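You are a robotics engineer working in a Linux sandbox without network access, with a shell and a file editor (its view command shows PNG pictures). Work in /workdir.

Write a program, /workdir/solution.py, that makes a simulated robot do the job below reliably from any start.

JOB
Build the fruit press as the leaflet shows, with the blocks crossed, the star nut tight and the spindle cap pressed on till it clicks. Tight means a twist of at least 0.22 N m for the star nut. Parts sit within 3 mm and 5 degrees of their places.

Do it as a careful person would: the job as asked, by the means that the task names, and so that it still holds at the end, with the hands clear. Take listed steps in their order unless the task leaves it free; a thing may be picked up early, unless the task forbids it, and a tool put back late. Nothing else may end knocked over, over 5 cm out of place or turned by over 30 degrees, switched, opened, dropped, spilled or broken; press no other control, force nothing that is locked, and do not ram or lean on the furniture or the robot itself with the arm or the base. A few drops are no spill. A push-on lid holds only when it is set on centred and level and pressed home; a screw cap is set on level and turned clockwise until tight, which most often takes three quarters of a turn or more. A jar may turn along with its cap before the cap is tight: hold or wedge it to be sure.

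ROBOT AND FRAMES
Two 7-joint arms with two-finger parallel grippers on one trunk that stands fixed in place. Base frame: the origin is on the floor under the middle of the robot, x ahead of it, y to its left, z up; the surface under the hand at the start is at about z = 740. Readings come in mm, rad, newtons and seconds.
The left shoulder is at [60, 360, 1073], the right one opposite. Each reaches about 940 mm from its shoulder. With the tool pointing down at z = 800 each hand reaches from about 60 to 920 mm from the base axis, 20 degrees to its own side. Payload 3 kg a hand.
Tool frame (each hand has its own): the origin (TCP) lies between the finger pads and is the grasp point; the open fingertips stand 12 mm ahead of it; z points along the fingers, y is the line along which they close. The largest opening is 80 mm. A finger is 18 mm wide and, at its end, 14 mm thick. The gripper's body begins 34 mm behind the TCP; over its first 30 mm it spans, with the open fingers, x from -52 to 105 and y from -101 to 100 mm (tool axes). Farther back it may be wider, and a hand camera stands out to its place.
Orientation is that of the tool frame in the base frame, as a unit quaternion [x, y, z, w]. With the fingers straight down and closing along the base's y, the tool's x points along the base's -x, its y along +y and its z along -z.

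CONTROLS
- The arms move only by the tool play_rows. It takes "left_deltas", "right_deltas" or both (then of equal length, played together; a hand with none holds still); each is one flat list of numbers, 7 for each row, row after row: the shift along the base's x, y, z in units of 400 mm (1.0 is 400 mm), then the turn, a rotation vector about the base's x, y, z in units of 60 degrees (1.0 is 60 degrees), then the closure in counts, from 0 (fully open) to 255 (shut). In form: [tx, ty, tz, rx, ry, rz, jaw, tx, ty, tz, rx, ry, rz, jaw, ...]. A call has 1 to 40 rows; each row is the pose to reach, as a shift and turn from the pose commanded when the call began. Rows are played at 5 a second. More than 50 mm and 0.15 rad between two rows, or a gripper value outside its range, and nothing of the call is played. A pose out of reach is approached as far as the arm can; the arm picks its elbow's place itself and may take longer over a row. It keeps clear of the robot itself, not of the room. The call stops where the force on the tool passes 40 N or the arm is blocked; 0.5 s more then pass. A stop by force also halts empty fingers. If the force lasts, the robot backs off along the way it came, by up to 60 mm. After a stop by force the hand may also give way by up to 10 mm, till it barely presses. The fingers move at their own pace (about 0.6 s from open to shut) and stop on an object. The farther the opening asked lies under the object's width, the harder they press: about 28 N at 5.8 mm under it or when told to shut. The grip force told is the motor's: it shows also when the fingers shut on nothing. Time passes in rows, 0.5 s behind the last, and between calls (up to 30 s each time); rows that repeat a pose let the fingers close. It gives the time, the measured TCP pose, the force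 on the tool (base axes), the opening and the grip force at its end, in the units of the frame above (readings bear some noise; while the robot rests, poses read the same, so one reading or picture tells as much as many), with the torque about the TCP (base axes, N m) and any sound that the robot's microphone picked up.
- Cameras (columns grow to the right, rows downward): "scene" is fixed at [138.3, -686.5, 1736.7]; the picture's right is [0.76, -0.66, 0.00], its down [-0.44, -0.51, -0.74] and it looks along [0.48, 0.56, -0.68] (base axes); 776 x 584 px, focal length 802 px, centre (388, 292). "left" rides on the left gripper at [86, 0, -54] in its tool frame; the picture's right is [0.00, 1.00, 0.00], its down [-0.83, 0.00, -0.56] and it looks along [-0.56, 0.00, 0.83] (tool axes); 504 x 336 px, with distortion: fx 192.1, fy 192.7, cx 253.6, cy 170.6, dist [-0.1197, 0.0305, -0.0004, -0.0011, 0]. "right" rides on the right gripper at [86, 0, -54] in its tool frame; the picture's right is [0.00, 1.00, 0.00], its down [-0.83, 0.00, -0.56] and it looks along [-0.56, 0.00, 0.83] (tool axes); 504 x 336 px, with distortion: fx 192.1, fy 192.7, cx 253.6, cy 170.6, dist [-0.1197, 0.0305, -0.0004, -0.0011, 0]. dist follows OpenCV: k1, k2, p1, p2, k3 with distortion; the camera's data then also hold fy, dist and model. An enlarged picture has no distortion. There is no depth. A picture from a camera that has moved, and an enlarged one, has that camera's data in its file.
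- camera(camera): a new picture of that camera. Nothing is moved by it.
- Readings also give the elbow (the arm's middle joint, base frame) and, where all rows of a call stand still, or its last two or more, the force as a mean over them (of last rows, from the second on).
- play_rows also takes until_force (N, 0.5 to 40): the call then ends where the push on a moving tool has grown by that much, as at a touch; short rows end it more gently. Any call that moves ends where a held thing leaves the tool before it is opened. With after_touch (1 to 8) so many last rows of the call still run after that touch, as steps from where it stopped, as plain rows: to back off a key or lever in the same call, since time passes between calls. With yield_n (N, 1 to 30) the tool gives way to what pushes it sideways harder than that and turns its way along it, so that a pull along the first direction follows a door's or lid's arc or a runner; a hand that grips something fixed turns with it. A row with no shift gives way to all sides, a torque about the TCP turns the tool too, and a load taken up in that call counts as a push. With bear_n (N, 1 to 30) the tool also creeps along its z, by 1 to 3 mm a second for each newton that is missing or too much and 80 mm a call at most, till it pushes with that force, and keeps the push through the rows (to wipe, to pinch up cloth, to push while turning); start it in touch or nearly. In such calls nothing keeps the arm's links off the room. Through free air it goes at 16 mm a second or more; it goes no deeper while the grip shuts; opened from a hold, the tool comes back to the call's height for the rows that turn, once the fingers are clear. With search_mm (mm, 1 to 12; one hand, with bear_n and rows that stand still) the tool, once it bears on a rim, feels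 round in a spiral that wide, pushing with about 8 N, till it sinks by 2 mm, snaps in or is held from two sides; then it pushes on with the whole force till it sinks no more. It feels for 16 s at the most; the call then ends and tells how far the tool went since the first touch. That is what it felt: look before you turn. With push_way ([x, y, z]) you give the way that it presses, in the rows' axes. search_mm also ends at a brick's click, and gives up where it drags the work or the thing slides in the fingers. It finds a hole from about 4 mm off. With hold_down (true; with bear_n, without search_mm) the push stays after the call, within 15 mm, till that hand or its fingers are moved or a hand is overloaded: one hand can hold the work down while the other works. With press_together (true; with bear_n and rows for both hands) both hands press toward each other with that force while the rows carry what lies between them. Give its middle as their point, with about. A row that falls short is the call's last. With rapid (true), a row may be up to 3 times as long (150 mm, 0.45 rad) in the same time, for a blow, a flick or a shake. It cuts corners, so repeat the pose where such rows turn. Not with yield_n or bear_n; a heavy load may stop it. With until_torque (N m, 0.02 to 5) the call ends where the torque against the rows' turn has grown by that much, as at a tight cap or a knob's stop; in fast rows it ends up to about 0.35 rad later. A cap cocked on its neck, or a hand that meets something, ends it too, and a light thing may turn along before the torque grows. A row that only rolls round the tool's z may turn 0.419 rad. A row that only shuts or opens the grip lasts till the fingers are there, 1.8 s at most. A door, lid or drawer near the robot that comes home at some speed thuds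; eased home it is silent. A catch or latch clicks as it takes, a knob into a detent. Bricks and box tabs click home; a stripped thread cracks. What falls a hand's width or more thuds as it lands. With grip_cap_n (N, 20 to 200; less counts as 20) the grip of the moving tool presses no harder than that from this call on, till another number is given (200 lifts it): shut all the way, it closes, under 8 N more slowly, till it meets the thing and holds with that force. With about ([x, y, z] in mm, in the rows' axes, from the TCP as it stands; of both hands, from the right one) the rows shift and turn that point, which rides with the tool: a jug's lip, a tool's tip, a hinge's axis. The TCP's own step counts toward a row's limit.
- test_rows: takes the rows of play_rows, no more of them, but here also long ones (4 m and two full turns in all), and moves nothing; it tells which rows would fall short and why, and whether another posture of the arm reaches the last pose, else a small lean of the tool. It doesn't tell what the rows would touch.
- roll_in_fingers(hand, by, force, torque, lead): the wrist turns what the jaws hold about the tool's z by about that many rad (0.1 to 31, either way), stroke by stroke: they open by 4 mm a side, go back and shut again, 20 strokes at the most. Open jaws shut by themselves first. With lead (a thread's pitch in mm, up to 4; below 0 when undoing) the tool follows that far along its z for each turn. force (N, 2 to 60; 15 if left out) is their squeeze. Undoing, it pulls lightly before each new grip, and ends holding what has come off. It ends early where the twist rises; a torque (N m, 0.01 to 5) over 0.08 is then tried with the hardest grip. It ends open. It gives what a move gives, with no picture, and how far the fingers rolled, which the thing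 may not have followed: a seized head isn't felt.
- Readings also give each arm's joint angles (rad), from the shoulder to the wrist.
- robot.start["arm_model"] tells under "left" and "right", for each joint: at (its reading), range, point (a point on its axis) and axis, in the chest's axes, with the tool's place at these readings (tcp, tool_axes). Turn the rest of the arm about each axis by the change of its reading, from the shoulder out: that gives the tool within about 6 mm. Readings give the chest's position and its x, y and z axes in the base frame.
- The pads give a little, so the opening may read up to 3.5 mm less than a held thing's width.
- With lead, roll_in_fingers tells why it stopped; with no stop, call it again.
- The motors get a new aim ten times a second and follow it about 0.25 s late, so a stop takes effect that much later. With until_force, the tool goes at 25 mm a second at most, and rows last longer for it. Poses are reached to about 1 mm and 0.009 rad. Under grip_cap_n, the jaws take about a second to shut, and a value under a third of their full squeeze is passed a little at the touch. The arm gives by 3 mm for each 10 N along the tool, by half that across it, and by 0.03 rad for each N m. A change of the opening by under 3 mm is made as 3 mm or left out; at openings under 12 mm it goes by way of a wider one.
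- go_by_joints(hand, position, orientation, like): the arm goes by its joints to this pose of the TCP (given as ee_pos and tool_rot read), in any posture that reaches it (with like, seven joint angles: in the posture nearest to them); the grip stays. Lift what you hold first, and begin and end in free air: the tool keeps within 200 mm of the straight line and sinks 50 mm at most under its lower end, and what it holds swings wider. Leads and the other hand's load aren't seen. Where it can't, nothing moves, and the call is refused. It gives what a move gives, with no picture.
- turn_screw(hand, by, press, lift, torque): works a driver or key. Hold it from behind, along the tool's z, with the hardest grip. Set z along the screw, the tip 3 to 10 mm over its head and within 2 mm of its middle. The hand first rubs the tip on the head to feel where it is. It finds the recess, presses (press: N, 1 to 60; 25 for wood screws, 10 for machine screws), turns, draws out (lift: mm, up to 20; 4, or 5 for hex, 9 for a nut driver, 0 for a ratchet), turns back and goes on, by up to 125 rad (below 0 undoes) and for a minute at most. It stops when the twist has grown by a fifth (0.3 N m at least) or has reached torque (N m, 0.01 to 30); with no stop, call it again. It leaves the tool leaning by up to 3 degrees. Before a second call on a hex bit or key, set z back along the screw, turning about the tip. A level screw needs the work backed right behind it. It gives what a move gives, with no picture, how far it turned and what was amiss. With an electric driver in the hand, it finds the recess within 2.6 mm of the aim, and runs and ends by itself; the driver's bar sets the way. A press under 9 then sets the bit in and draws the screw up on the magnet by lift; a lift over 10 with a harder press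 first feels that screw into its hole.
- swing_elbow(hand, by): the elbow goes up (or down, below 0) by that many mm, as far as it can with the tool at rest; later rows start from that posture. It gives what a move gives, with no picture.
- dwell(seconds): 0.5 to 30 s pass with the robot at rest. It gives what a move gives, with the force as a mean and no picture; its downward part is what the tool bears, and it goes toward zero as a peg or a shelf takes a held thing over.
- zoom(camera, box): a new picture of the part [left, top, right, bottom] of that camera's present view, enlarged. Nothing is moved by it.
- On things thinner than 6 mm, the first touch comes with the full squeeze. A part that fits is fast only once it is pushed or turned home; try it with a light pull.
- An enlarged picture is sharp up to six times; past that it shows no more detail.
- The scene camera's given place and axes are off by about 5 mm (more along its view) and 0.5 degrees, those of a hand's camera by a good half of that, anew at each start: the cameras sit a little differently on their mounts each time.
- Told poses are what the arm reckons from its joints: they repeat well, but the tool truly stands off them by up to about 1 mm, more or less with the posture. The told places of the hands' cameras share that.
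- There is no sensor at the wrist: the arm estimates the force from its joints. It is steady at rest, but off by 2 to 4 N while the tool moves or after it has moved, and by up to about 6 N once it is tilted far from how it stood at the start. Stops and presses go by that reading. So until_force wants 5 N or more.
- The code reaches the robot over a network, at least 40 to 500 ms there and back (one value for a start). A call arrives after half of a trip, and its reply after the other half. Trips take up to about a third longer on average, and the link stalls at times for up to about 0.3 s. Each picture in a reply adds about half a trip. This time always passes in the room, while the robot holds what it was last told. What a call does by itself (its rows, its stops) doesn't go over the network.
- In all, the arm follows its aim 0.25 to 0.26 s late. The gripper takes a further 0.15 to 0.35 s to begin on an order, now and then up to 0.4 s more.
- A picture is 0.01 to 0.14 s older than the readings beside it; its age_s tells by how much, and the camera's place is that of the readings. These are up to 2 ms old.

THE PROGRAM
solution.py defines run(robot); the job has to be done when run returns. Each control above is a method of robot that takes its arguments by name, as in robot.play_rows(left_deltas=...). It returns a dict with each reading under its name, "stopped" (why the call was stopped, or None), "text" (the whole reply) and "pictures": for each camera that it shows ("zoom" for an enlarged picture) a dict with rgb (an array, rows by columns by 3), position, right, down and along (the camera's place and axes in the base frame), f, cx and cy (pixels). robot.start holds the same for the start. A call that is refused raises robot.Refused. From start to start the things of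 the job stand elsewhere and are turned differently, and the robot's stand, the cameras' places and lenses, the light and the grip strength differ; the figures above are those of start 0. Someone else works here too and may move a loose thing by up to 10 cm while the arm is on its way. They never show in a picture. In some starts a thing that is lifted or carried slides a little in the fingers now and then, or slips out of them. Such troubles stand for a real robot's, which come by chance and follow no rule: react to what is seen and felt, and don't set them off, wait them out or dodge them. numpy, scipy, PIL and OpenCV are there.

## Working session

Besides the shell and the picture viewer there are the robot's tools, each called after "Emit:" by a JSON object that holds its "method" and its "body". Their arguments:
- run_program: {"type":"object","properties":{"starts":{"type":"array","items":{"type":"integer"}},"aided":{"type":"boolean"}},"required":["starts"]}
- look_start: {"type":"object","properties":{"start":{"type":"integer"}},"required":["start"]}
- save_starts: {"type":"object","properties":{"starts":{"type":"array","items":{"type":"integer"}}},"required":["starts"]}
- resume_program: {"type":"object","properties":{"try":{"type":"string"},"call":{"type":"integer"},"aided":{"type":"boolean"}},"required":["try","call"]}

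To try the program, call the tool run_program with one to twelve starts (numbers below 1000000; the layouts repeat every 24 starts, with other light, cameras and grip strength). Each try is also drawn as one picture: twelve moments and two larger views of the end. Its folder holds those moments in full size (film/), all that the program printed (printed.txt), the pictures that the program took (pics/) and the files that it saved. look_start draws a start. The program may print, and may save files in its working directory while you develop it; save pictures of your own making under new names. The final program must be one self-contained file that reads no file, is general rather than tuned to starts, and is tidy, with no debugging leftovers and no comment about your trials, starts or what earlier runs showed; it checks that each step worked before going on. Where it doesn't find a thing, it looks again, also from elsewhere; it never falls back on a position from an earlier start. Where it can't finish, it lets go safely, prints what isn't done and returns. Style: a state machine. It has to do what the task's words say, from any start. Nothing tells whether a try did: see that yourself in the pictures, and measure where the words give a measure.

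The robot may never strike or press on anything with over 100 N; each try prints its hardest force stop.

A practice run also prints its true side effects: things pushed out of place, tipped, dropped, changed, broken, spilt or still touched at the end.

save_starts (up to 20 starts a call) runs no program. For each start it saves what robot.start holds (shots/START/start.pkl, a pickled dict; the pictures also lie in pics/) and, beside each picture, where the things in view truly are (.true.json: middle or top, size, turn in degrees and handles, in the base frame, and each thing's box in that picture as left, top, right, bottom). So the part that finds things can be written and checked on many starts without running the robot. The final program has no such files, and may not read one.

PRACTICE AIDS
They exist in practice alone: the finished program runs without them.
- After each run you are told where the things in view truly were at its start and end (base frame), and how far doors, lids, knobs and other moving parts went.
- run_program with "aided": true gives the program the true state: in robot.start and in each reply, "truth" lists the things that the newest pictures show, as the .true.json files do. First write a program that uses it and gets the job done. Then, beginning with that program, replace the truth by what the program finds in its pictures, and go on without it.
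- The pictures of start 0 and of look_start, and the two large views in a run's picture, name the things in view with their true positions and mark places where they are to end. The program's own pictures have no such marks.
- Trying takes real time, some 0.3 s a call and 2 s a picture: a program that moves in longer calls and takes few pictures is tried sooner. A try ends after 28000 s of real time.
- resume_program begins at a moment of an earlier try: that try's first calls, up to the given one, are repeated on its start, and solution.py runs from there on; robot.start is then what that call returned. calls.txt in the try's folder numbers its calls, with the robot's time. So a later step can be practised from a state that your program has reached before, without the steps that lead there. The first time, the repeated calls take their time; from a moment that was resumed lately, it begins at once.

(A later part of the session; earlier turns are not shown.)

```bash
cd /workdir; cat src/a_geometry.py src/b_shapes.py
```

```text
"""Builds the fruit press of the leaflet with two arms and their hand cameras.

Lengths are mm, angles rad unless a name says degrees; a pose is a 4 x 4 matrix in the base frame.
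"""
from dataclasses import dataclass, field
from enum import Enum, auto

import cv2
import numpy as np
from scipy.optimize import least_squares
from scipy.spatial import KDTree
from scipy.spatial.transform import Rotation

PI = np.pi
rad = np.radians
norm = np.linalg.norm
inv = np.linalg.inv


# ---------------------------------------------------------------------------------------------
# Poses

def pose(position=(0, 0, 0), rotvec=(0, 0, 0)):
    result = np.eye(4)
    result[:3, :3] = Rotation.from_rotvec(rotvec).as_matrix()
    result[:3, 3] = position
    return result


def shift(x=0.0, y=0.0, z=0.0):
    return pose((x, y, z))


def upright(position, yaw=0.0):
    return pose(position, (0, 0, yaw))


def hand_pose(position, yaw=0.0, lean=0.0):
    """Fingers down. At yaw 0 the camera is on the robot's side; a lean over 0 raises the camera."""
    return upright(position, yaw) @ pose(rotvec=(0, PI + lean, 0))


def apply(transform, points):
    return np.asarray(points, float) @ transform[:3, :3].T + transform[:3, 3]


def stepped(transform, axes, step):
    """The pose after a shift and a turn, given in those axes."""
    return axes @ pose(step[:3], step[3:]) @ inv(axes) @ transform


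def place_of(transform):
    return transform[..., :3, 3]


def yaw_of(transform):
    """Heading of a pose, taken from its y axis, which stays level when a hand leans."""
    return np.arctan2(-transform[0, 1], transform[1, 1])


def rotvec_of(transform):
    return Rotation.from_matrix(transform[:3, :3]).as_rotvec()


def wrap(angle, period=2 * PI):
    return (angle + period / 2) % period - period / 2


def apart(a, b):
    """Distance and angle between two poses."""
    return norm(place_of(a) - place_of(b)), norm(rotvec_of(inv(a) @ b))


def unit(vector):
    return vector / norm(vector, axis=-1, keepdims=True)


def turned(corners, angle):
    c, s = np.cos(angle), np.sin(angle)
    return np.asarray(corners, float) @ [[c, s], [-s, c]]


def rectangle(x0, x1, y0, y1):
    return np.array([(x0, y0), (x1, y0), (x1, y1), (x0, y1)], float)


def octagon(x, y, cut):
    """A rectangle round the origin with its corners cut off."""
    quarter = np.array([(x, y - cut), (x - cut, y)])
    return np.vstack([quarter, quarter[::-1] * (-1, 1), -quarter, quarter[::-1] * (1, -1)])


def outward(corners):
    """The normals of a convex polygon's sides."""
    normals = unit(turned(np.roll(corners, -1, axis=0) - corners, PI / 2))
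    return normals * np.sign((corners[0] - corners.mean(0)) @ normals[0])


def circle(radius, count, start=0.0, end=2 * PI):
    angles = start + (np.arange(count) + 0.5) / count * (end - start)
    return radius * np.c_[np.cos(angles), np.sin(angles)]


def at_height(corners, z):
    return np.c_[corners, np.full(len(corners), z)]


# ---------------------------------------------------------------------------------------------
# Shapes: each part in its own axes, z up from its foot

class Shape:
    """The edges by which a thing is known in a picture, and the convex pieces that it fills."""

    def __init__(self, gap=3.0):
        self.gap = gap
        self.points, self.tangents = np.empty((0, 3)), np.empty((0, 3))
        self.soft = []          # which points lie on edges so round that they only show in outline
        self.barrels = []       # radius, foot and top of upright cylinders, known by their outline
        self.pieces = []        # corners, foot and top of prisms
        self.planes = []        # the same as normals and offsets

    def add(self, points, tangents):
        self.points = np.vstack([self.points, points])
        self.tangents = np.vstack([self.tangents, np.broadcast_to(tangents, np.shape(points))])

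    def line(self, a, b, gap=None):
        step = np.subtract(b, a)
        count = max(1, round(norm(step) / (gap or self.gap)))
        self.add(a + np.outer(np.arange(1, count + 1) / (count + 1), step), unit(step))

    def path(self, corners, z, closed=False):
        corners = at_height(corners, z)
        for a, b in zip(corners, np.roll(corners, -1, axis=0) if closed else corners[1:]):
            self.line(a, b)

    def arc(self, radius, z, start=0.0, end=2 * PI, centre=(0, 0)):
        ways = circle(1.0, max(2, round(radius * (end - start) / self.gap)), start, end)
        self.add(at_height(centre + radius * ways, z), at_height(turned(ways, PI / 2), 0))

    def fill(self, corners, foot, top, bevel=0.0):
        corners = np.asarray(corners, float)
        normals = outward(corners)
        offsets = (normals * corners).sum(1)
        faces = [(at_height(normals, 0), offsets), ([(0, 0, 1), (0, 0, -1)], [top, -foot])]
        if bevel:
            faces += [(at_height(normals, way) / np.sqrt(2), (offsets - bevel + way * z) / np.sqrt(2))
                      for way, z in ((1, top), (-1, foot))]
        self.pieces.append((corners, foot, top))
        self.planes.append(tuple(np.concatenate(half) for half in zip(*faces)))

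    def fill_ring(self, inner, outer, foot, top, count=16, start=0.0, end=2 * PI):
        step = (end - start) / count
        for angle in start + step * np.arange(count):
            a, b = turned((1, 0), angle), turned((1, 0), angle + step)
            near = inner / np.cos(step / 2)
            self.fill([near * a, outer * a, outer * b, near * b], foot, top)

    def prism(self, corners, foot, top):
        for z in (foot, top):
            self.path(corners, z, closed=True)
        for corner in corners:
            self.line((*corner, foot), (*corner, top))
        self.fill(corners, foot, top)

    def rounded_prism(self, corners, foot, top, bevel):
        first = len(self.points)
        normals = outward(corners)
        mitres = normals + np.roll(normals, 1, axis=0)
        inset = corners - 2 * bevel * mitres / np.square(mitres).sum(1, keepdims=True)
        for z, loop in ((foot, inset), (foot + bevel, corners), (top - bevel, corners), (top, inset)):
            self.path(loop, z, closed=True)
        for corner in corners:
            self.line((*corner, foot + bevel), (*corner, top - bevel), gap=3.0)
        self.fill(corners, foot, top, bevel)
        self.soft += range(first, len(self.points))

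    def tube(self, inner, outer, foot, top):
        for z in (foot, top):
            self.arc(outer, z)
        self.arc(inner, top)
        self.barrels.append((outer, foot, top))
        self.fill_ring(inner, outer, foot, top)

    def edges(self, eye):
        """Points and tangents of the edges and outlines that an eye at this place sees."""
        points, tangents = [self.points], [self.tangents]
        for radius, foot, top in self.barrels:
            heights = np.linspace(foot, top, round((top - foot) / self.gap) + 3)[1:-1]
            if norm(eye[:2]) > 1.5 * radius:
                for sense in (-1, 1):
                    spot = turned(radius * unit(eye[:2]), sense * np.arccos(radius / norm(eye[:2])))
                    points.append(np.c_[np.tile(spot, (len(heights), 1)), heights])
                    tangents.append(np.tile((0.0, 0.0, 1.0), (len(heights), 1)))
        points, tangents = np.vstack(points), np.vstack(tangents)
        hidden = self.hides(points, eye)
        hidden[self.soft] |= self.hides(points[self.soft], 2 * points[self.soft] - eye)
        return points[~hidden], tangents[~hidden]

    def hides(self, points, eye, margin=-0.25):
        """Which points lie behind or inside this shape, grown by the margin."""
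        hidden = np.zeros(len(points), bool)
        for normals, offsets in self.planes:
            room, rate = offsets + margin - points @ normals.T, (eye - points) @ normals.T
            share = room / np.where(abs(rate) < 1e-9, 1e-9, rate)
            enter = np.where(rate < 0, share, 0.0).max(1)
            hidden |= np.maximum(enter, 0.0) < np.minimum(np.where(rate >= 0, share, 1.0).min(1), 1.0)
        return hidden

    def skin(self, gap=6.0):
        """Points all over the pieces."""
        points = []
        for corners, foot, top in self.pieces:
            rim = np.vstack([np.linspace(a, b, int(norm(b - a) / gap) + 1, endpoint=False)
                             for a, b in zip(corners, np.roll(corners, -1, axis=0))])
            points += [at_height(rim, z) for z in np.linspace(foot, top, int((top - foot) / gap) + 2)]
        return np.vstack(points)

    @property
    def bounds(self):
        """The eight corners of the box round the shape."""
        corners = np.vstack([at_height(corners, z) for corners, *heights in self.pieces for z in heights])
        return np.array(np.meshgrid(*np.c_[corners.min(0), corners.max(0)])).reshape(3, -1).T


FLOOR, RING_TOP, SPINDLE_TOP = 59.5, 113.5, 186.3
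LOWER_RING_TOP, SLOT_RADIUS, PAN_RADIUS, FOOT_RADIUS = 69.3, 56.67, 80.75, 85.0
FEET = np.array([turned((FOOT_RADIUS, 0), rad(angle)) for angle in (90, 210, 330)])
SPOUT = np.array([(0, -reach, 55) for reach in (90, 95, 100, 105)])


def frame_shape():
    """The frame; its spout points along -y."""
    shape, slant = Shape(gap=4.0), np.tan(PI / 10)
    inner, near, far, outer, half = 49.83, 52.17, 61.16, 63.45, 14.6
    for angle in np.arange(10) * PI / 5:
        def side(radius):
            return turned([(radius, -radius * slant), (radius, radius * slant)], angle)
        slot = turned(rectangle(near, far, -half, half), angle)
        shape.path(slot, RING_TOP, closed=True)
        shape.path(side(inner), RING_TOP)
        shape.path(side(outer), RING_TOP)
        for foot, top in ((RING_TOP - 10, RING_TOP), (FLOOR, LOWER_RING_TOP)):
            shape.fill([*side(inner), *side(near)[::-1]], foot, top)
            shape.fill([*side(far), *side(outer)[::-1]], foot, top)
            shape.fill([slot[3], slot[2], *turned(slot[[1, 0]], PI / 5)], foot, top)
    for angle in -PI / 2 + np.arange(5) * 2 * PI / 5:
        shape.fill(turned(rectangle(62, 67.9, -3.9, 3.9), angle), FLOOR, RING_TOP)
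    shape.arc(PAN_RADIUS, 75)
    shape.fill(circle(PAN_RADIUS, 20), 50, FLOOR)
    shape.pieces.append((circle(PAN_RADIUS, 20), FLOOR, 75))
    shape.fill(rectangle(-6, 6, -110, -75), 40, 60)
    for foot in FEET:
        shape.fill(foot + circle(11, 8), 0, 20)
    shape.fill(circle(6.9, 12), FLOOR, SPINDLE_TOP - 1.5)
    shape.barrels.append((7.05, SPINDLE_TOP - 40, SPINDLE_TOP - 3))
    shape.gap = 2.0
    shape.arc(5.5, SPINDLE_TOP)
    return shape


def drain_shape():
    shape = Shape(gap=4.0)
    shape.arc(48, 4)
    shape.fill(circle(48, 24), 0, 4)
    shape.gap = 1.5
    shape.arc(12.9, 19)
    shape.arc(7.7, 19)
    shape.barrels.append((12.9, 4, 19))
    shape.fill_ring(7.7, 12.9, 4, 19)
    return shape


def half_plate_shape():
    """The origin is the middle of the notch; the post stands along +y."""
    shape, outer, notch, thick = Shape(), 47.9, 14.4, 11.9
    for z in (0, thick):
        shape.arc(outer, z, 0.04, PI - 0.04)
        shape.arc(notch, z, 0.12, PI - 0.12)
        for sense in (-1, 1):
            shape.path([(sense * notch, 1.5), (sense * outer, 1.5)], z)
    shape.fill_ring(notch, outer, 0, thick, 12, 0.04, PI - 0.04)
    shape.prism(rectangle(-10.9, 10.9, 16.2, 44.4), thick, 46)
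    return shape


def stave_shape():
    shape = Shape(gap=1.0)
    shape.rounded_prism(octagon(14.05, 4.05, 1.5), 0, 80, 1.5)
    return shape


def block_shape():
    shape = Shape()
    shape.prism(rectangle(-43, 43, -15, 15), 0, 18)
    shape.gap = 1.5
    shape.arc(7.8, 18)
    return shape


def washer_shape():
    shape = Shape(gap=1.5)
    shape.tube(7.8, 16.1, 0, 10)
    return shape


def nut_shape():
    shape = Shape(gap=1.5)
    shape.tube(7.4, 14.0, 0, 18)
    for angle in (0, PI / 2):
        shape.rounded_prism(turned(octagon(29.0, 6.5, 2.25), angle), 2.4, 17.4, 2.25)
    return shape


def cap_shape():
    shape = Shape(gap=1.5)
    for z in (0, 14):
        shape.arc(11.1, z)
    shape.arc(7.5, 0)
    shape.barrels.append((11.1, 0, 14))
    shape.fill(circle(11.1, 16), 0, 14)
    shape.fill(circle(6, 8), 14, 17)
    return shape


RACK_SLOTS = [shift(row, 50.0 * place) for row in (-37.5, 37.5) for place in range(-2, 3)]
RACK_SPOTS = np.array([(row, y, 20.0) for row in (-37.5, 37.5) for y in (-75, -25, 25, 75)])


def rack_shape(loaded=False):
    """The board and its two bars; the origin is under the middle of the ten staves."""
    shape = Shape(gap=8.0)
    board = rectangle(-204, 79, -129, 129)
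    shape.path(board, 0, closed=True)
    shape.pieces.append((board, -10, 0))
    for row in (-37.5, 37.5):
        bar = rectangle(row - 23, row + 23, -126, 126)
        shape.path(bar, 20, closed=True)
        shape.fill(bar, 0, 20)
    shape.gap = 4.0
    for slot in RACK_SLOTS if loaded else ():
        shape.prism(rectangle(-14, 14, -4, 4) + place_of(slot)[:2], 20, 80)
    return shape


def palm_shape():
    """The gripper's body from the side: its x and y are the tool's x and z."""
    shape = Shape()
    flank = np.array([(17, -34), (20, -48), (25, -85), (27, -108)])
    shape.fill([*flank, *(flank[::-1] * (-1, 1))], -101, 101)
    shape.fill(rectangle(-52, -20, -83, -46), -17, 17)
    return shape


def bracket_shape():
    """The hand camera on its bracket and the wrist, in the palm's axes."""
    shape = Shape()
    shape.fill([(75, -62), (96, -50), (110, -70), (90, -84)], -22, 22)
    shape.fill([(25, -93), (82, -70), (88, -84), (25, -108)], -15, 15)
    shape.fill(rectangle(-45, 45, -260, -110), -40, 40)
    return shape


def finger_shape():
    """A finger: its x leads away from the pad's face, its y is the tool's z."""
    shape = Shape()
    shape.fill([(0, 12), (14.5, 12), (26.5, -23), (26.5, -34), (0, -34)], -9.3, 9.3)
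    return shape


FRAME, RACK, LOADED_RACK = frame_shape(), rack_shape(), rack_shape(loaded=True)
PALM, BRACKET, FINGER = palm_shape(), bracket_shape(), finger_shape()
PALM_IN_TOOL = pose(rotvec=(PI / 2, 0, 0))
BODY_SKIN = apply(PALM_IN_TOOL, np.vstack([PALM.skin(), BRACKET.skin(10.0)]))
FINGER_SKIN = FINGER.skin(4.0)


def fingers_at(width):
    finger = shift(y=width / 2) @ pose(rotvec=np.full(3, 2 * PI / 3 / np.sqrt(3)))
    return finger, upright((0, 0, 0), PI) @ finger


def hand_screens(tool, width):
    return [(PALM, tool @ PALM_IN_TOOL), *((FINGER, tool @ finger) for finger in fingers_at(width))]


def hand_skin(width):
    return np.vstack([BODY_SKIN, *(apply(finger, FINGER_SKIN) for finger in fingers_at(width))])
```

```bash
cd /workdir; cat src/c_vision.py src/d_arm.py
```

```text
# ---------------------------------------------------------------------------------------------
# Vision

CAMERA_IN_TOOL = pose((86.2, 0, -53.9), (0, -rad(34.21), 0)) @ upright((0, 0, 0), PI / 2)


def edge_field(image, blur):
    """Edge directions as complex numbers of doubled angle, near 1 in size on any clear edge."""
    if blur > 1:
        image = cv2.GaussianBlur(image, (0, 0), 0.5 * blur)
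    dx, dy = (cv2.Sobel(image, cv2.CV_32F, *order) * max(blur, 1) / 8 for order in ((1, 0), (0, 1)))
    xx, yy, xy = (dx * dx).sum(2), (dy * dy).sum(2), (dx * dy).sum(2)
    scale = cv2.dilate(xx + yy, np.ones((2 * round(blur) + 3,) * 2)) + 4 * np.median(xx + yy) + 4 * max(blur, 1) ** 2
    return cv2.GaussianBlur(np.dstack([(yy - xx) / scale, -2 * xy / scale]), (0, 0), min(blur, 0.3 + 0.7 * blur))


def doubled(tangents):
    angles = 2 * np.arctan2(tangents[..., 1], tangents[..., 0])
    return np.stack([np.cos(angles), np.sin(angles)], axis=-1)


def sample(image, pixels, border=cv2.BORDER_CONSTANT, method=cv2.INTER_LINEAR):
    pixels = np.asarray(pixels, np.float32)
    return cv2.remap(image, pixels[..., 0], pixels[..., 1], method, borderMode=border)


def span(reach, step):
    return np.arange(-round(reach / step), round(reach / step) + 1) * step


def lattice(x=(0,), y=(0,), z=(0,), rx=(0,), ry=(0,), rz=(0,)):
    """All combinations of these shifts and turns."""
    return np.array(np.meshgrid(x, y, z, rx, ry, rz), float).reshape(6, -1).T


@dataclass
class Sighting:
    pose: np.ndarray
    score: float        # share of the edges in sight that the picture shows
    count: int = 0      # of the edge points in sight
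    closure: float = 0.0    # the score of the side that shows least

    @property
    def evidence(self):
        return self.count * (self.score - 0.4)


class View:
    """An undistorted picture from a hand camera."""

    def __init__(self, picture, mount, width):
        told = np.eye(4)
        told[:3] = np.stack([picture[key] for key in ("right", "down", "along", "position")], axis=1)
        self.told = pose(place_of(told), rotvec_of(told))
        self.picture, self.width = picture, width
        self.tool = self.told @ inv(CAMERA_IN_TOOL)
        self.camera = self.told @ mount
        self.focal, self.centre = picture["f"], np.array([picture["cx"], picture["cy"]]) - 0.5
        self.image = cv2.GaussianBlur(np.asarray(picture["rgb"], np.float32), (0, 0), 0.6)
        self.fields = {}
        self.grain = float(np.median(norm(np.diff(self.image, axis=1), axis=2)))
        self.screens = hand_screens(self.tool, width)

    def pixels(self, points):
        seen = apply(inv(self.camera), points)
        return seen[..., :2] / np.maximum(seen[..., 2:], 1.0) * self.focal + self.centre

    def holds(self, pixels, margin=3):
        return ((pixels > margin) & (pixels < np.array(self.image.shape[1::-1]) - 1 - margin)).all(-1)

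    def scale_at(self, point):
        """Pixels to a mm."""
        return self.focal / max(apply(inv(self.camera), point)[2], 1.0)

    def sees(self, points, screens=(), margin=0.5):
        seen = self.holds(self.pixels(points))
        for shape, where in (*self.screens, *screens):
            back = inv(where)
            seen[seen] = ~shape.hides(apply(back, points[seen]), apply(back, place_of(self.camera)), margin)
        return seen

    def at_level(self, where, height):
        """The pose moved along its line of sight to that height."""
        eye, spot = place_of(self.camera), place_of(where)
        return shift(*(spot - eye) * (height - spot[2]) / (spot[2] - eye[2])) @ where

    def colours(self, points):
        return sample(self.image, self.pixels(points)[None], cv2.BORDER_REPLICATE)[0]

    def edges_of(self, shape, where, screens):
        """The edge points in sight and their tangents, in the shape's axes."""
        points, tangents = shape.edges(apply(inv(where), place_of(self.camera)))
        seen = self.sees(apply(where, points), screens)
        return points[seen], tangents[seen]

    def ways(self, points, tangents, where):
        return unit(self.pixels(apply(where, points + 0.1 * tangents)) - self.pixels(apply(where, points)))

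    def agreement(self, shape, guess, axes, steps, screens, blur):
        """How well the shape lies on edges when the guess is moved by each of the steps."""
        points, tangents = self.edges_of(shape, guess, screens)
        scores = np.zeros(len(steps))
        if len(points) < 8:
            return scores
        few = np.linspace(0, len(points) - 1, min(len(points), 300)).astype(int)
        points, tangents = points[few], tangents[few]
        turns, groups = np.unique(steps[:, 3:], axis=0, return_inverse=True)
        for group, turn in enumerate(turns):
            chosen, swung = groups.ravel() == group, stepped(guess, axes, (0, 0, 0, *turn))
            moved = apply(swung, points) + (steps[chosen, :3] @ axes[:3, :3].T)[:, None]
            found = sample(self.directions(blur), self.pixels(moved))
            scores[chosen] = (found * doubled(self.ways(points, tangents, swung))).sum((1, 2))
        return scores

    def directions(self, blur):
        if blur not in self.fields:
            self.fields[blur] = edge_field(self.image, blur)
        return self.fields[blur]

    def nearest_edges(self, pixels, ways, reach):
        """For each pixel, how far across its way an edge lies, and how strong that is."""
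        across = turned(ways, PI / 2)
        steps = np.arange(-reach - 1, reach + 1.01, 0.5)
        profile = np.mean([sample(self.image, pixels[:, None] + steps[:, None] * across[:, None] + along * ways[:, None],
                                  cv2.BORDER_REPLICATE, cv2.INTER_CUBIC) for along in (-1.5, 0, 1.5)], axis=0)
        slope = norm(profile[:, 2:] - profile[:, :-2], axis=2)
        before, here, after, steps = slope[:, :-2], slope[:, 1:-1], slope[:, 2:], steps[2:-2]
        merit = np.minimum(here, 25) * np.exp(-(steps / reach) ** 2) * ((here >= before) & (here > after))
        best = np.arange(len(pixels)), merit.argmax(1)
        bend = np.minimum(before[best] - 2 * here[best] + after[best], -1e-6)
        offsets = steps[best[1]] + 0.25 * np.clip((before[best] - after[best]) / bend, -1, 1)
        return offsets, here[best] * (merit[best] > 0) * (here[best] > 1.5 + 1.5 * self.grain)


def sweep(views, shape, guess, axes, steps, screens=(), blur=1.0, count=1):
    """Of the guess moved by each step, the poses that lie better on edges than all near them."""
    scores = sum(view.agreement(shape, guess, axes, steps, screens, blur) for view in views) - 1e-6 * norm(steps, axis=1)
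    steps = steps[np.argsort(-scores)[:400 * count - 399]]
    corners = apply(inv(axes) @ guess, shape.bounds) @ Rotation.from_rotvec(-steps[:, 3:]).as_matrix() + steps[:, None, :3]
    outlines = np.hstack([view.pixels(apply(axes, corners)).reshape(len(steps), -1) for view in views])
    outdone = KDTree(outlines).query_pairs(3.5 * blur, p=np.inf, output_type="ndarray")[:, 1]
    return [stepped(guess, axes, step) for step in np.delete(steps, outdone, axis=0)[:count]]


def fit(views, shape, start, axes, spread, screens=(), reaches=(3, 2, 2)):
    """The pose near the start whose edges lie on those of the pictures; spread says how freely it may move."""
    seen = [(view, points, tangents) for view in views
            for points, tangents in [view.edges_of(shape, start, screens)] if len(points) >= 8]
    if not seen:
        return Sighting(start, 0.0)

    def pixels_at(amounts):
        return [view.pixels(apply(stepped(start, axes, amounts), points)) for view, points, _ in seen]

    def misses(amounts):
        return ((np.vstack(pixels_at(amounts)) - np.vstack(pixels)) * across).sum(1) - offsets

    change = np.zeros(6)
    for reach in reaches:
        pixels = pixels_at(change)
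        ways = [view.ways(points, tangents, stepped(start, axes, change)) for view, points, tangents in seen]
        across = turned(np.vstack(ways), PI / 2)
        offsets, strength = np.hstack([view.nearest_edges(at, way, reach) for (view, _, _), at, way in zip(seen, pixels, ways)])
        slopes = np.stack([(misses(change + 1e-4 * way) - misses(change)) / 1e-4 for way in np.eye(6)], axis=1)
        for _ in range(4):
            miss = misses(change)
            weights = np.minimum(strength / 15, 1) / (1 + (miss / (0.25 * reach)) ** 2) / 0.7 ** 2
            change -= np.linalg.solve(slopes.T @ (slopes * weights[:, None]) + np.diag(np.power(spread, -2.0)),
                                      slopes.T @ (weights * miss) + change / np.square(spread))
    directions = np.vstack([sample(view.directions(1.0), at[None])[0] for (view, _, _), at in zip(seen, pixels_at(change))])
    shown = (abs(misses(change)) < 1.2) & (strength > 0) & ((directions * doubled(np.vstack(ways))).sum(1) > 0.05)
    facing = across * np.sign((np.vstack([at - at.mean(0) for at in pixels]) * across).sum(1, keepdims=True))
    sides = [facing @ way > 0.75 for way in circle(1.0, 12)]
    closure = min((shown[side].mean() for side in sides if side.sum() >= 6), default=0.0)
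    return Sighting(stepped(start, axes, change), float(shown.mean()), len(shown), float(closure))


def search(views, shape, guess, axes, steps, spread, screens=(), count=3):
    """The best of the fits that begin at the guess itself and at the likeliest steps from it."""
    starts = [guess, *sweep(views, shape, guess, axes, steps, screens, 1.5, count)]
    return max((fit(views, shape, start, axes, spread, screens) for start in starts), key=lambda found: found.evidence)


def locate(view, shape, guess, reach, rise=0.0, twist=0.0, screens=(), count=1):
    """Finds a thing that lies as guessed, within reach of the guess sideways, in height and in yaw."""
    middle = apply(guess, shape.points.mean(0))
    pixel, axes = 1 / view.scale_at(middle), shift(*middle)
    unmoved = fit([view], shape, guess, axes, (3, 3, max(rise, 1e-3), 1e-5, 1e-5, max(twist, 1e-5)), screens)
    if reach <= 1.5 * pixel:
        return unmoved
    step, size = max(reach / 10, pixel), norm((apply(guess, shape.points) - middle)[:, :2], axis=1).max()
    steps = lattice(span(reach, step), span(reach, step), span(rise, 2.5 * step), rz=span(twist, 1.5 * step / size))
    nearer = (2.5 * step if step > 1.5 * pixel else 0.0, min(rise, 6 * step), min(twist, 3 * step / size))
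    found = [locate(view, shape, where, *nearer, screens)
             for where in sweep([view], shape, guess, axes, steps, screens, max(1.0, 0.5 * step / pixel), count)]
    return max([*found, unmoved], key=lambda sighting: sighting.score)


def pinpoint(views, shape, guess, twist, screens):
    """The pose near the guess, tipped in any way, on which several views agree."""
    steps = lattice(span(4, 2), span(4, 2), span(18, 3), span(0.45, 0.09), span(0.45, 0.09), span(twist / 2, 0.1))
    spread, found = (3, 3, 3, 0.1, 0.1, 0.1), []
    for view in views:
        level = locate(view, shape, guess, 15, 0, twist, screens, 3).pose
        axes = pose(apply(level, shape.bounds.mean(0)), rotvec_of(view.camera))
        found.append(fit(views, shape, search(views, shape, level, axes, steps, spread, screens).pose, axes, spread, screens))
    return max(found, key=lambda sighting: sighting.evidence)


class Plan:
    """A raster over the work area: rows along x, columns along y."""

    def __init__(self, low, high, cell):
        self.low, self.cell = np.array(low, float), cell
        self.x, self.y = np.meshgrid(np.arange(low[0], high[0], cell), np.arange(low[1], high[1], cell), indexing="ij")

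    def points(self, z):
        return np.dstack([self.x, self.y, np.full(self.x.shape, z)])

    def cells(self, points):
        index = np.round((np.asarray(points)[..., :2] - self.low) / self.cell).astype(int)
        index = np.clip(index, 0, np.subtract(self.x.shape, 1))
        return index[..., 0], index[..., 1]


def sketch_of(shape, where):
    """Edge points and their tangents by height: level edges that show from above, and plumb ones of a slender thing."""
    points, tangents = shape.edges(apply(inv(where), (0, 0, 1e4)))
    points, tangents, bounds = apply(where, points), tangents @ where[:3, :3].T, apply(where, shape.bounds)
    heights = points[:, 2].round(1)
    shown = (heights > bounds[:, 2].min() + 3.5) & (abs(tangents[:, 2]) < 0.1)
    sketch = {z: (points[shown & level, :2], tangents[shown & level, :2]) for z in np.unique(heights[shown]) for level in [heights == z]}
    if np.ptp(bounds[:, 2]) > 2 * np.ptp(bounds[:, :2]):
        corners = np.unique(bounds[:, :2], axis=0)
        sketch.update({z: (np.repeat(corners, 8, axis=0), None) for z in np.arange(7.0, bounds[:, 2].max() - 5, 12)})
    return sketch


def proposals(view, sketch, period, support, count):
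    """The likeliest poses of a thing that stands about at the support's height, in a view from above."""
    x, y = place_of(view.camera)[:2]
    plan = Plan((x - 220, y - 360), (x + 330, y + 360), 1.4)
    size = tuple(cv2.getOptimalDFTSize(n) for n in plan.x.shape)
    plumb, spectra = doubled(np.dstack([plan.y - y, plan.x - x])).astype(np.float32), {}
    for z, (_, tangents) in sketch.items():
        pixels = view.pixels(plan.points(support + z))
        found = edge_field(sample(view.image, pixels, cv2.BORDER_REPLICATE), 0.8) * view.holds(pixels)[..., None]
        if tangents is None:
            found = np.dstack([(found * plumb).sum(2), np.zeros_like(found[..., 0])])
        spectra[z] = cv2.dft(np.pad(found, [(0, size[0] - found.shape[0]), (0, size[1] - found.shape[1]), (0, 0)]))
    radius = max(norm(points, axis=1).max() for points, _ in sketch.values())
    best, yaws = np.full(size, -1.0), np.zeros(size)
    for yaw in np.linspace(0, period, int(period * radius / 3.5) + 1, endpoint=False):
        product = 0
        for z, (points, tangents) in sketch.items():
            stencil = np.zeros((*size, 2), np.float32)
            index = np.round(turned(points, yaw) / plan.cell).astype(int) % size
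            np.add.at(stencil, (index[:, 0], index[:, 1]), (1, 0) if tangents is None else doubled(turned(tangents, yaw)[:, ::-1]))
            product = product + cv2.mulSpectrums(spectra[z], cv2.dft(stencil), 0, conjB=True)
        score = cv2.idft(product, flags=cv2.DFT_SCALE)[..., 0] / sum(len(points) for points, _ in sketch.values())
        yaws[score > best] = yaw
        best = np.maximum(best, score)
    best = best[:plan.x.shape[0], :plan.x.shape[1]]
    peaks = np.argwhere((best == cv2.dilate(best, np.ones((13, 13)))) & (best > 0.1))
    peaks = peaks[np.argsort(-best[tuple(peaks.T)])[:count]]
    return [upright((plan.x[i, j], plan.y[i, j], support), yaws[i, j]) for i, j in peaks]


# ---------------------------------------------------------------------------------------------
# Arms

class Trouble(Exception):
    """A step didn't go as planned; perhaps because a thing lies otherwise than was thought, or is gone."""

    def __init__(self, text, suspect=None, missing=None):
        super().__init__(text)
        self.suspect, self.missing = suspect, missing


WRIST_BACK, WRIST_ASIDE, MAX_STRETCH = 206.0, 88.0, 712.0
UPPER_ARM, FOREARM = 326.6, 392.8
LEAST_BEND = -0.33              # between the forearm and the tool
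ROLL_RANGE = (-3.65, 2.05)      # of the last joint
ROLL_EXTRA = 0.2                # what the elbow adds at either end
FULL_OPENING = 80.0
SWING_HEIGHT = 1060.0           # where the hand needn't keep to a straight line
FOREARM_SECTION = np.vstack([at_height(circle(62 * np.cos(dip), 16), -62 * np.sin(dip)) for dip in rad([0, 25, 50, 75])])


class Arm:
    """One arm with its gripper and camera."""

    def __init__(self, robot, side):
        self.robot, self.side = robot, side
        self.shoulder = np.add(robot.start["chest position"], robot.start["arm_model"][side]["point"][0])
        self.sense = 1.0 if side == "left" else -1.0
        self.lens = robot.start["pictures"][side]
        self.mount = np.eye(4)          # the true camera in the told one
        self.calibrated = False
        self.offset = np.zeros(3)       # the camera's account of the TCP less the reading
        self.opening = FULL_OPENING
        self.heard = ""                 # the sounds during this arm's moves
        self.read(robot.start)
        self.home = self.tool

    def read(self, reply):
        self.reply = reply
        self.heard += str(reply.get("heard") or "")
        self.told = pose(reply[self.side + "_ee_pos"], Rotation.from_quat(reply[self.side + "_tool_rot"]).as_rotvec())
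        self.joints = np.array(reply[self.side + "_joint angles"])
        self.roll = self.joints[6]
        self.width = reply[self.side + "_grip_width"]
        self.force = np.array(reply[self.side + "_contact_force"])
        self.torque = np.array(reply[self.side + "_ft_torque"])

    @property
    def tool(self):
        return shift(*self.offset) @ self.told

    @property
    def rest(self):
        return hand_pose((430, self.sense * 420, SWING_HEIGHT), -self.sense * PI / 2)

    @property
    def is_twisted(self):
        """Whether the upper arm or the forearm has rolled over, so that the joints would soon meet their ends."""
        return abs(self.joints[[2, 4]]).max() > 1.65

    def bearing(self, point):
        return np.arctan2(point[1] - self.shoulder[1], point[0] - self.shoulder[0])

    def wrist(self, tools):
        """Where the forearm ends for poses, as long as it is unrolled."""
        axis, ray = tools[..., :3, 2], place_of(tools) - self.shoulder
        return place_of(tools) - WRIST_BACK * axis - WRIST_ASIDE * unit(ray - (ray * axis).sum(-1, keepdims=True) * axis)

    def forearm(self, tool):
        """Points on the forearm's underside, where it lies as low as it can. It bulges toward the other arm."""
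        wrist = self.wrist(tool)
        inward = self.sense * unit(np.cross(tool[:3, 2], place_of(tool) - self.shoulder))
        return np.vstack([wrist + along * unit(self.shoulder - wrist) + aside * inward + FOREARM_SECTION
                          for along in (0, 50, 100, 150) for aside in (0, 75)])

    def posture(self, tools, near=sum(ROLL_RANGE) / 2):
        """Shoulder-to-wrist distance and last joint's angle for poses."""
        wrist = self.wrist(tools)
        x, y = (((wrist - place_of(tools)) * tools[..., :3, axis]).sum(-1) for axis in (0, 1))
        return norm(wrist - self.shoulder, axis=-1), near + wrap(self.sense * np.arctan2(y, x) - near)

    def clockwise_room(self, tool):
        """How far the hand can turn clockwise from a pose."""
        roll = self.posture(tool)[1]
        return roll - ROLL_RANGE[0] if self.side == "left" else ROLL_RANGE[1] - roll

    def strain(self, tools):
        """0 for easy poses, more near the arm's limits and infinite beyond them."""
        stretch, roll = self.posture(tools)
        axis, line = tools[..., :3, 2], unit(self.wrist(tools) - self.shoulder)
        fold = np.clip((FOREARM ** 2 + stretch ** 2 - UPPER_ARM ** 2) / (2 * FOREARM * stretch), -1, 1)
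        bend = np.arccos((axis * line).sum(-1)) - np.arccos(fold)
        swing = abs(unit(np.cross(axis, line))[..., 2])
        spare = np.minimum(roll - ROLL_RANGE[0], ROLL_RANGE[1] - roll)
        strain = (np.maximum(0, 1 - (MAX_STRETCH - stretch) / 40) + np.maximum(0, 1 - spare / 0.25) ** 2
                  + np.maximum(0, 1 - (bend - LEAST_BEND) / 0.18) + 8 * np.maximum(0, swing - 0.65) + abs(tools[..., 2, 1]))
        askew = (axis[..., 2] > -0.4) | (abs(tools[..., 2, 1]) > 0.45) | (swing > 0.85)
        return np.where((stretch > MAX_STRETCH) | (spare < -ROLL_EXTRA) | (bend < LEAST_BEND) | askew, np.inf, strain)

    def drawn_in(self, tool):
        """The pose, drawn level toward the shoulder as far as it takes to reach it."""
        for _ in range(3):
            excess = max(0.0, self.posture(tool)[0] - MAX_STRETCH - 3)
            tool = shift(*excess * unit((self.shoulder - place_of(tool))[:2])) @ tool
        return tool

    def vantage(self, target, yaw, lean, distance, aside=0.0):
        """A pose of about that yaw whose camera has the target that far ahead, and that far toward the picture's top."""
        for _ in range(2):
            tool = hand_pose((0, 0, 0), yaw, lean)
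            tool = self.drawn_in(shift(*target - apply(tool @ CAMERA_IN_TOOL, (0, -aside, distance))) @ tool)
            roll = self.posture(tool)[1]
            yaw += self.sense * (np.clip(roll, *ROLL_RANGE) - roll)
        return tool

    def heading(self, tool, *near):
        """The pose's yaw, unwound as the last joint has to be to get there."""
        rough = self.bearing(place_of(tool)) + self.sense * self.posture(tool, *near)[1]
        return rough + wrap(yaw_of(tool) - rough)

    def between(self, start, goal, pace=40.0, turn_pace=0.13):
        """Evenly spaced poses up to the goal, turning the way that the last joint allows."""
        slight = norm(place_of(goal - start)[:2]) < 50 and apart(start, goal)[1] < 0.3
        yaws = self.heading(start, self.roll), self.heading(goal, self.roll) if slight else self.heading(goal)
        first, last = (pose(rotvec=(0, 0, -yaw)) @ end for yaw, end in zip(yaws, (start, goal)))
        tip = rotvec_of(last @ inv(first))
        distance = norm(place_of(goal) - place_of(start))
        count = int(max(distance / pace, np.hypot(yaws[1] - yaws[0], norm(tip)) / turn_pace)) + 1
        steps = []
        for share in np.arange(1, count + 1) / count:
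            step = pose(rotvec=(0, 0, yaws[0] + share * (yaws[1] - yaws[0]))) @ pose(rotvec=share * tip) @ first
            step[:3, 3] = place_of(start) + share * (place_of(goal) - place_of(start))
            steps.append(self.drawn_in(step))
        return steps

    def play(self, steps, **options):
        """Plays poses as rows. Returns why the arm stopped early, or None."""
        closure, start = 255 * (1 - self.opening / FULL_OPENING), self.tool
        while steps:
            count = 1
            while count < min(len(steps), 40) and apart(start, steps[count])[1] < 2.9:
                count += 1
            batch, steps = steps[:count], steps[count:]
            rows = [float(value) for step in batch for value in
                    (*(place_of(step) - place_of(start)) / 400, *rotvec_of(step @ inv(start)) / (PI / 3), closure)]
            self.read(self.robot.play_rows(**{self.side + "_deltas": rows}, **options))
            start = batch[-1]
            distance, angle = apart(self.tool, start)
            if self.reply["stopped"] or distance > 15 or angle > 0.1:
                return self.reply["stopped"] or "it fell short"
        return None

    def move(self, *goals, pace=40.0, **options):
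        steps = []
        for start, goal in zip((self.tool, *goals), goals):
            steps += self.between(start, goal, pace)
            steps.append(steps[-1])
        return self.play(steps, **options)

    def require(self, stopped):
        if stopped:
            raise Trouble(f"the {self.side} arm stopped on its way: {stopped}")

    def go(self, *goals, **options):
        """A move through free air, which nothing may stop."""
        self.require(self.move(*goals, **options))

    def cruise(self, goal):
        """A long move through free air, in stages, with the elbow kept up."""
        steps = self.between(self.tool, goal)
        for stage in np.array_split(steps, -(-len(steps) // 8)):
            self.require(self.play([*stage, stage[-1]]))
            self.raise_elbow()

    def rise_to(self, height):
        if self.tool[2, 3] < height - 5:
            self.move(shift(z=height - self.tool[2, 3]) @ self.tool, pace=25.0)

    def swing(self, goal=None):
        """Rises and goes by the joints into the plain posture, elbow up and forearm unrolled; on the spot without a goal."""
        self.rise_to(SWING_HEIGHT)
        goal = self.tool if goal is None else goal
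        plain = (-self.sense * self.bearing(self.wrist(goal)), 0.4, 0.0, 1.9, 0.0, 0.7, self.posture(goal)[1])
        try:
            self.read(self.robot.go_by_joints(hand=self.side, position=(place_of(goal) - self.offset).tolist(),
                                              orientation=Rotation.from_matrix(goal[:3, :3]).as_quat().tolist(),
                                              like=[float(angle) for angle in plain]))
        except self.robot.Refused:
            self.cruise(goal)
        self.require(self.reply["stopped"])

    def screw(self, axis, angle, lead, pace, **options):
        """Turns clockwise round an upright axis, sinking by the lead for each turn."""
        turns = np.linspace(0, angle, int(angle / pace) + 2)[1:]
        steps = [upright(axis - (0, 0, lead * turn / (2 * PI)), -turn) @ shift(*-axis) @ self.tool for turn in turns]
        return self.play(steps + 2 * steps[-1:], **options)

    def settle(self, goal, within):
        for _ in range(3):
            if norm(place_of(self.tool - goal) * (1, 1, 0.5)) < within:
                break
            self.go(goal, pace=10.0)

    def raise_elbow(self):
        """Swings the elbow back up if it has drifted round the line from shoulder to wrist, above all outward."""
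        line = unit(apply(self.tool, (0, 0, -WRIST_BACK)) - self.shoulder)
        elbow = self.reply[self.side + "_elbow"] - self.shoulder
        aside = elbow - (elbow @ line) * line
        sag = norm(aside) * norm(line[:2]) - aside[2]
        if sag > 30 or (self.sense * np.cross(line, aside)[2] > 50 and self.sense * elbow[1] > 20):
            self.read(self.robot.swing_elbow(hand=self.side, by=float(1.3 * sag + 5)))

    def set_opening(self, opening, **options):
        self.opening = float(np.clip(opening, 0, FULL_OPENING))
        self.play([self.tool] * 3, **options)

    def spans(self, width):
        """Whether the shut jaws stand as they do on a thing of that width."""
        return width - 4.5 < self.width < width + 2

    def look(self, points, least=28.0):
        """An enlarged picture that holds the given points."""
        height, width = self.lens["rgb"].shape[:2]
        seen = apply(inv(self.tool @ CAMERA_IN_TOOL @ self.mount), points)
        flat = seen[:, :2] / np.maximum(seen[:, 2:], 1.0)
        square = np.minimum((flat ** 2).sum(1, keepdims=True), 3.0)
        k1, k2 = self.lens["dist"][:2]
        pixels = flat * (1 + k1 * square + k2 * square ** 2) * self.lens["f"] + (self.lens["cx"], self.lens["cy"])
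        low, high = np.clip([pixels.min(0), pixels.max(0)], 0, (width, height))
        half = np.array([width / height, 1.0])
        half = half * np.clip(((high - low) / 2 / half).max(), least, height / 2 - 0.01)
        middle = np.clip((low + high) / 2, half, (width, height) - half)
        box = [float(value) for value in (*(middle - half), *(middle + half))]
        view = View(self.robot.zoom(camera=self.side, box=box)["pictures"]["zoom"], self.mount, self.width)
        self.offset = place_of(view.tool) - place_of(self.told)
        return view
```

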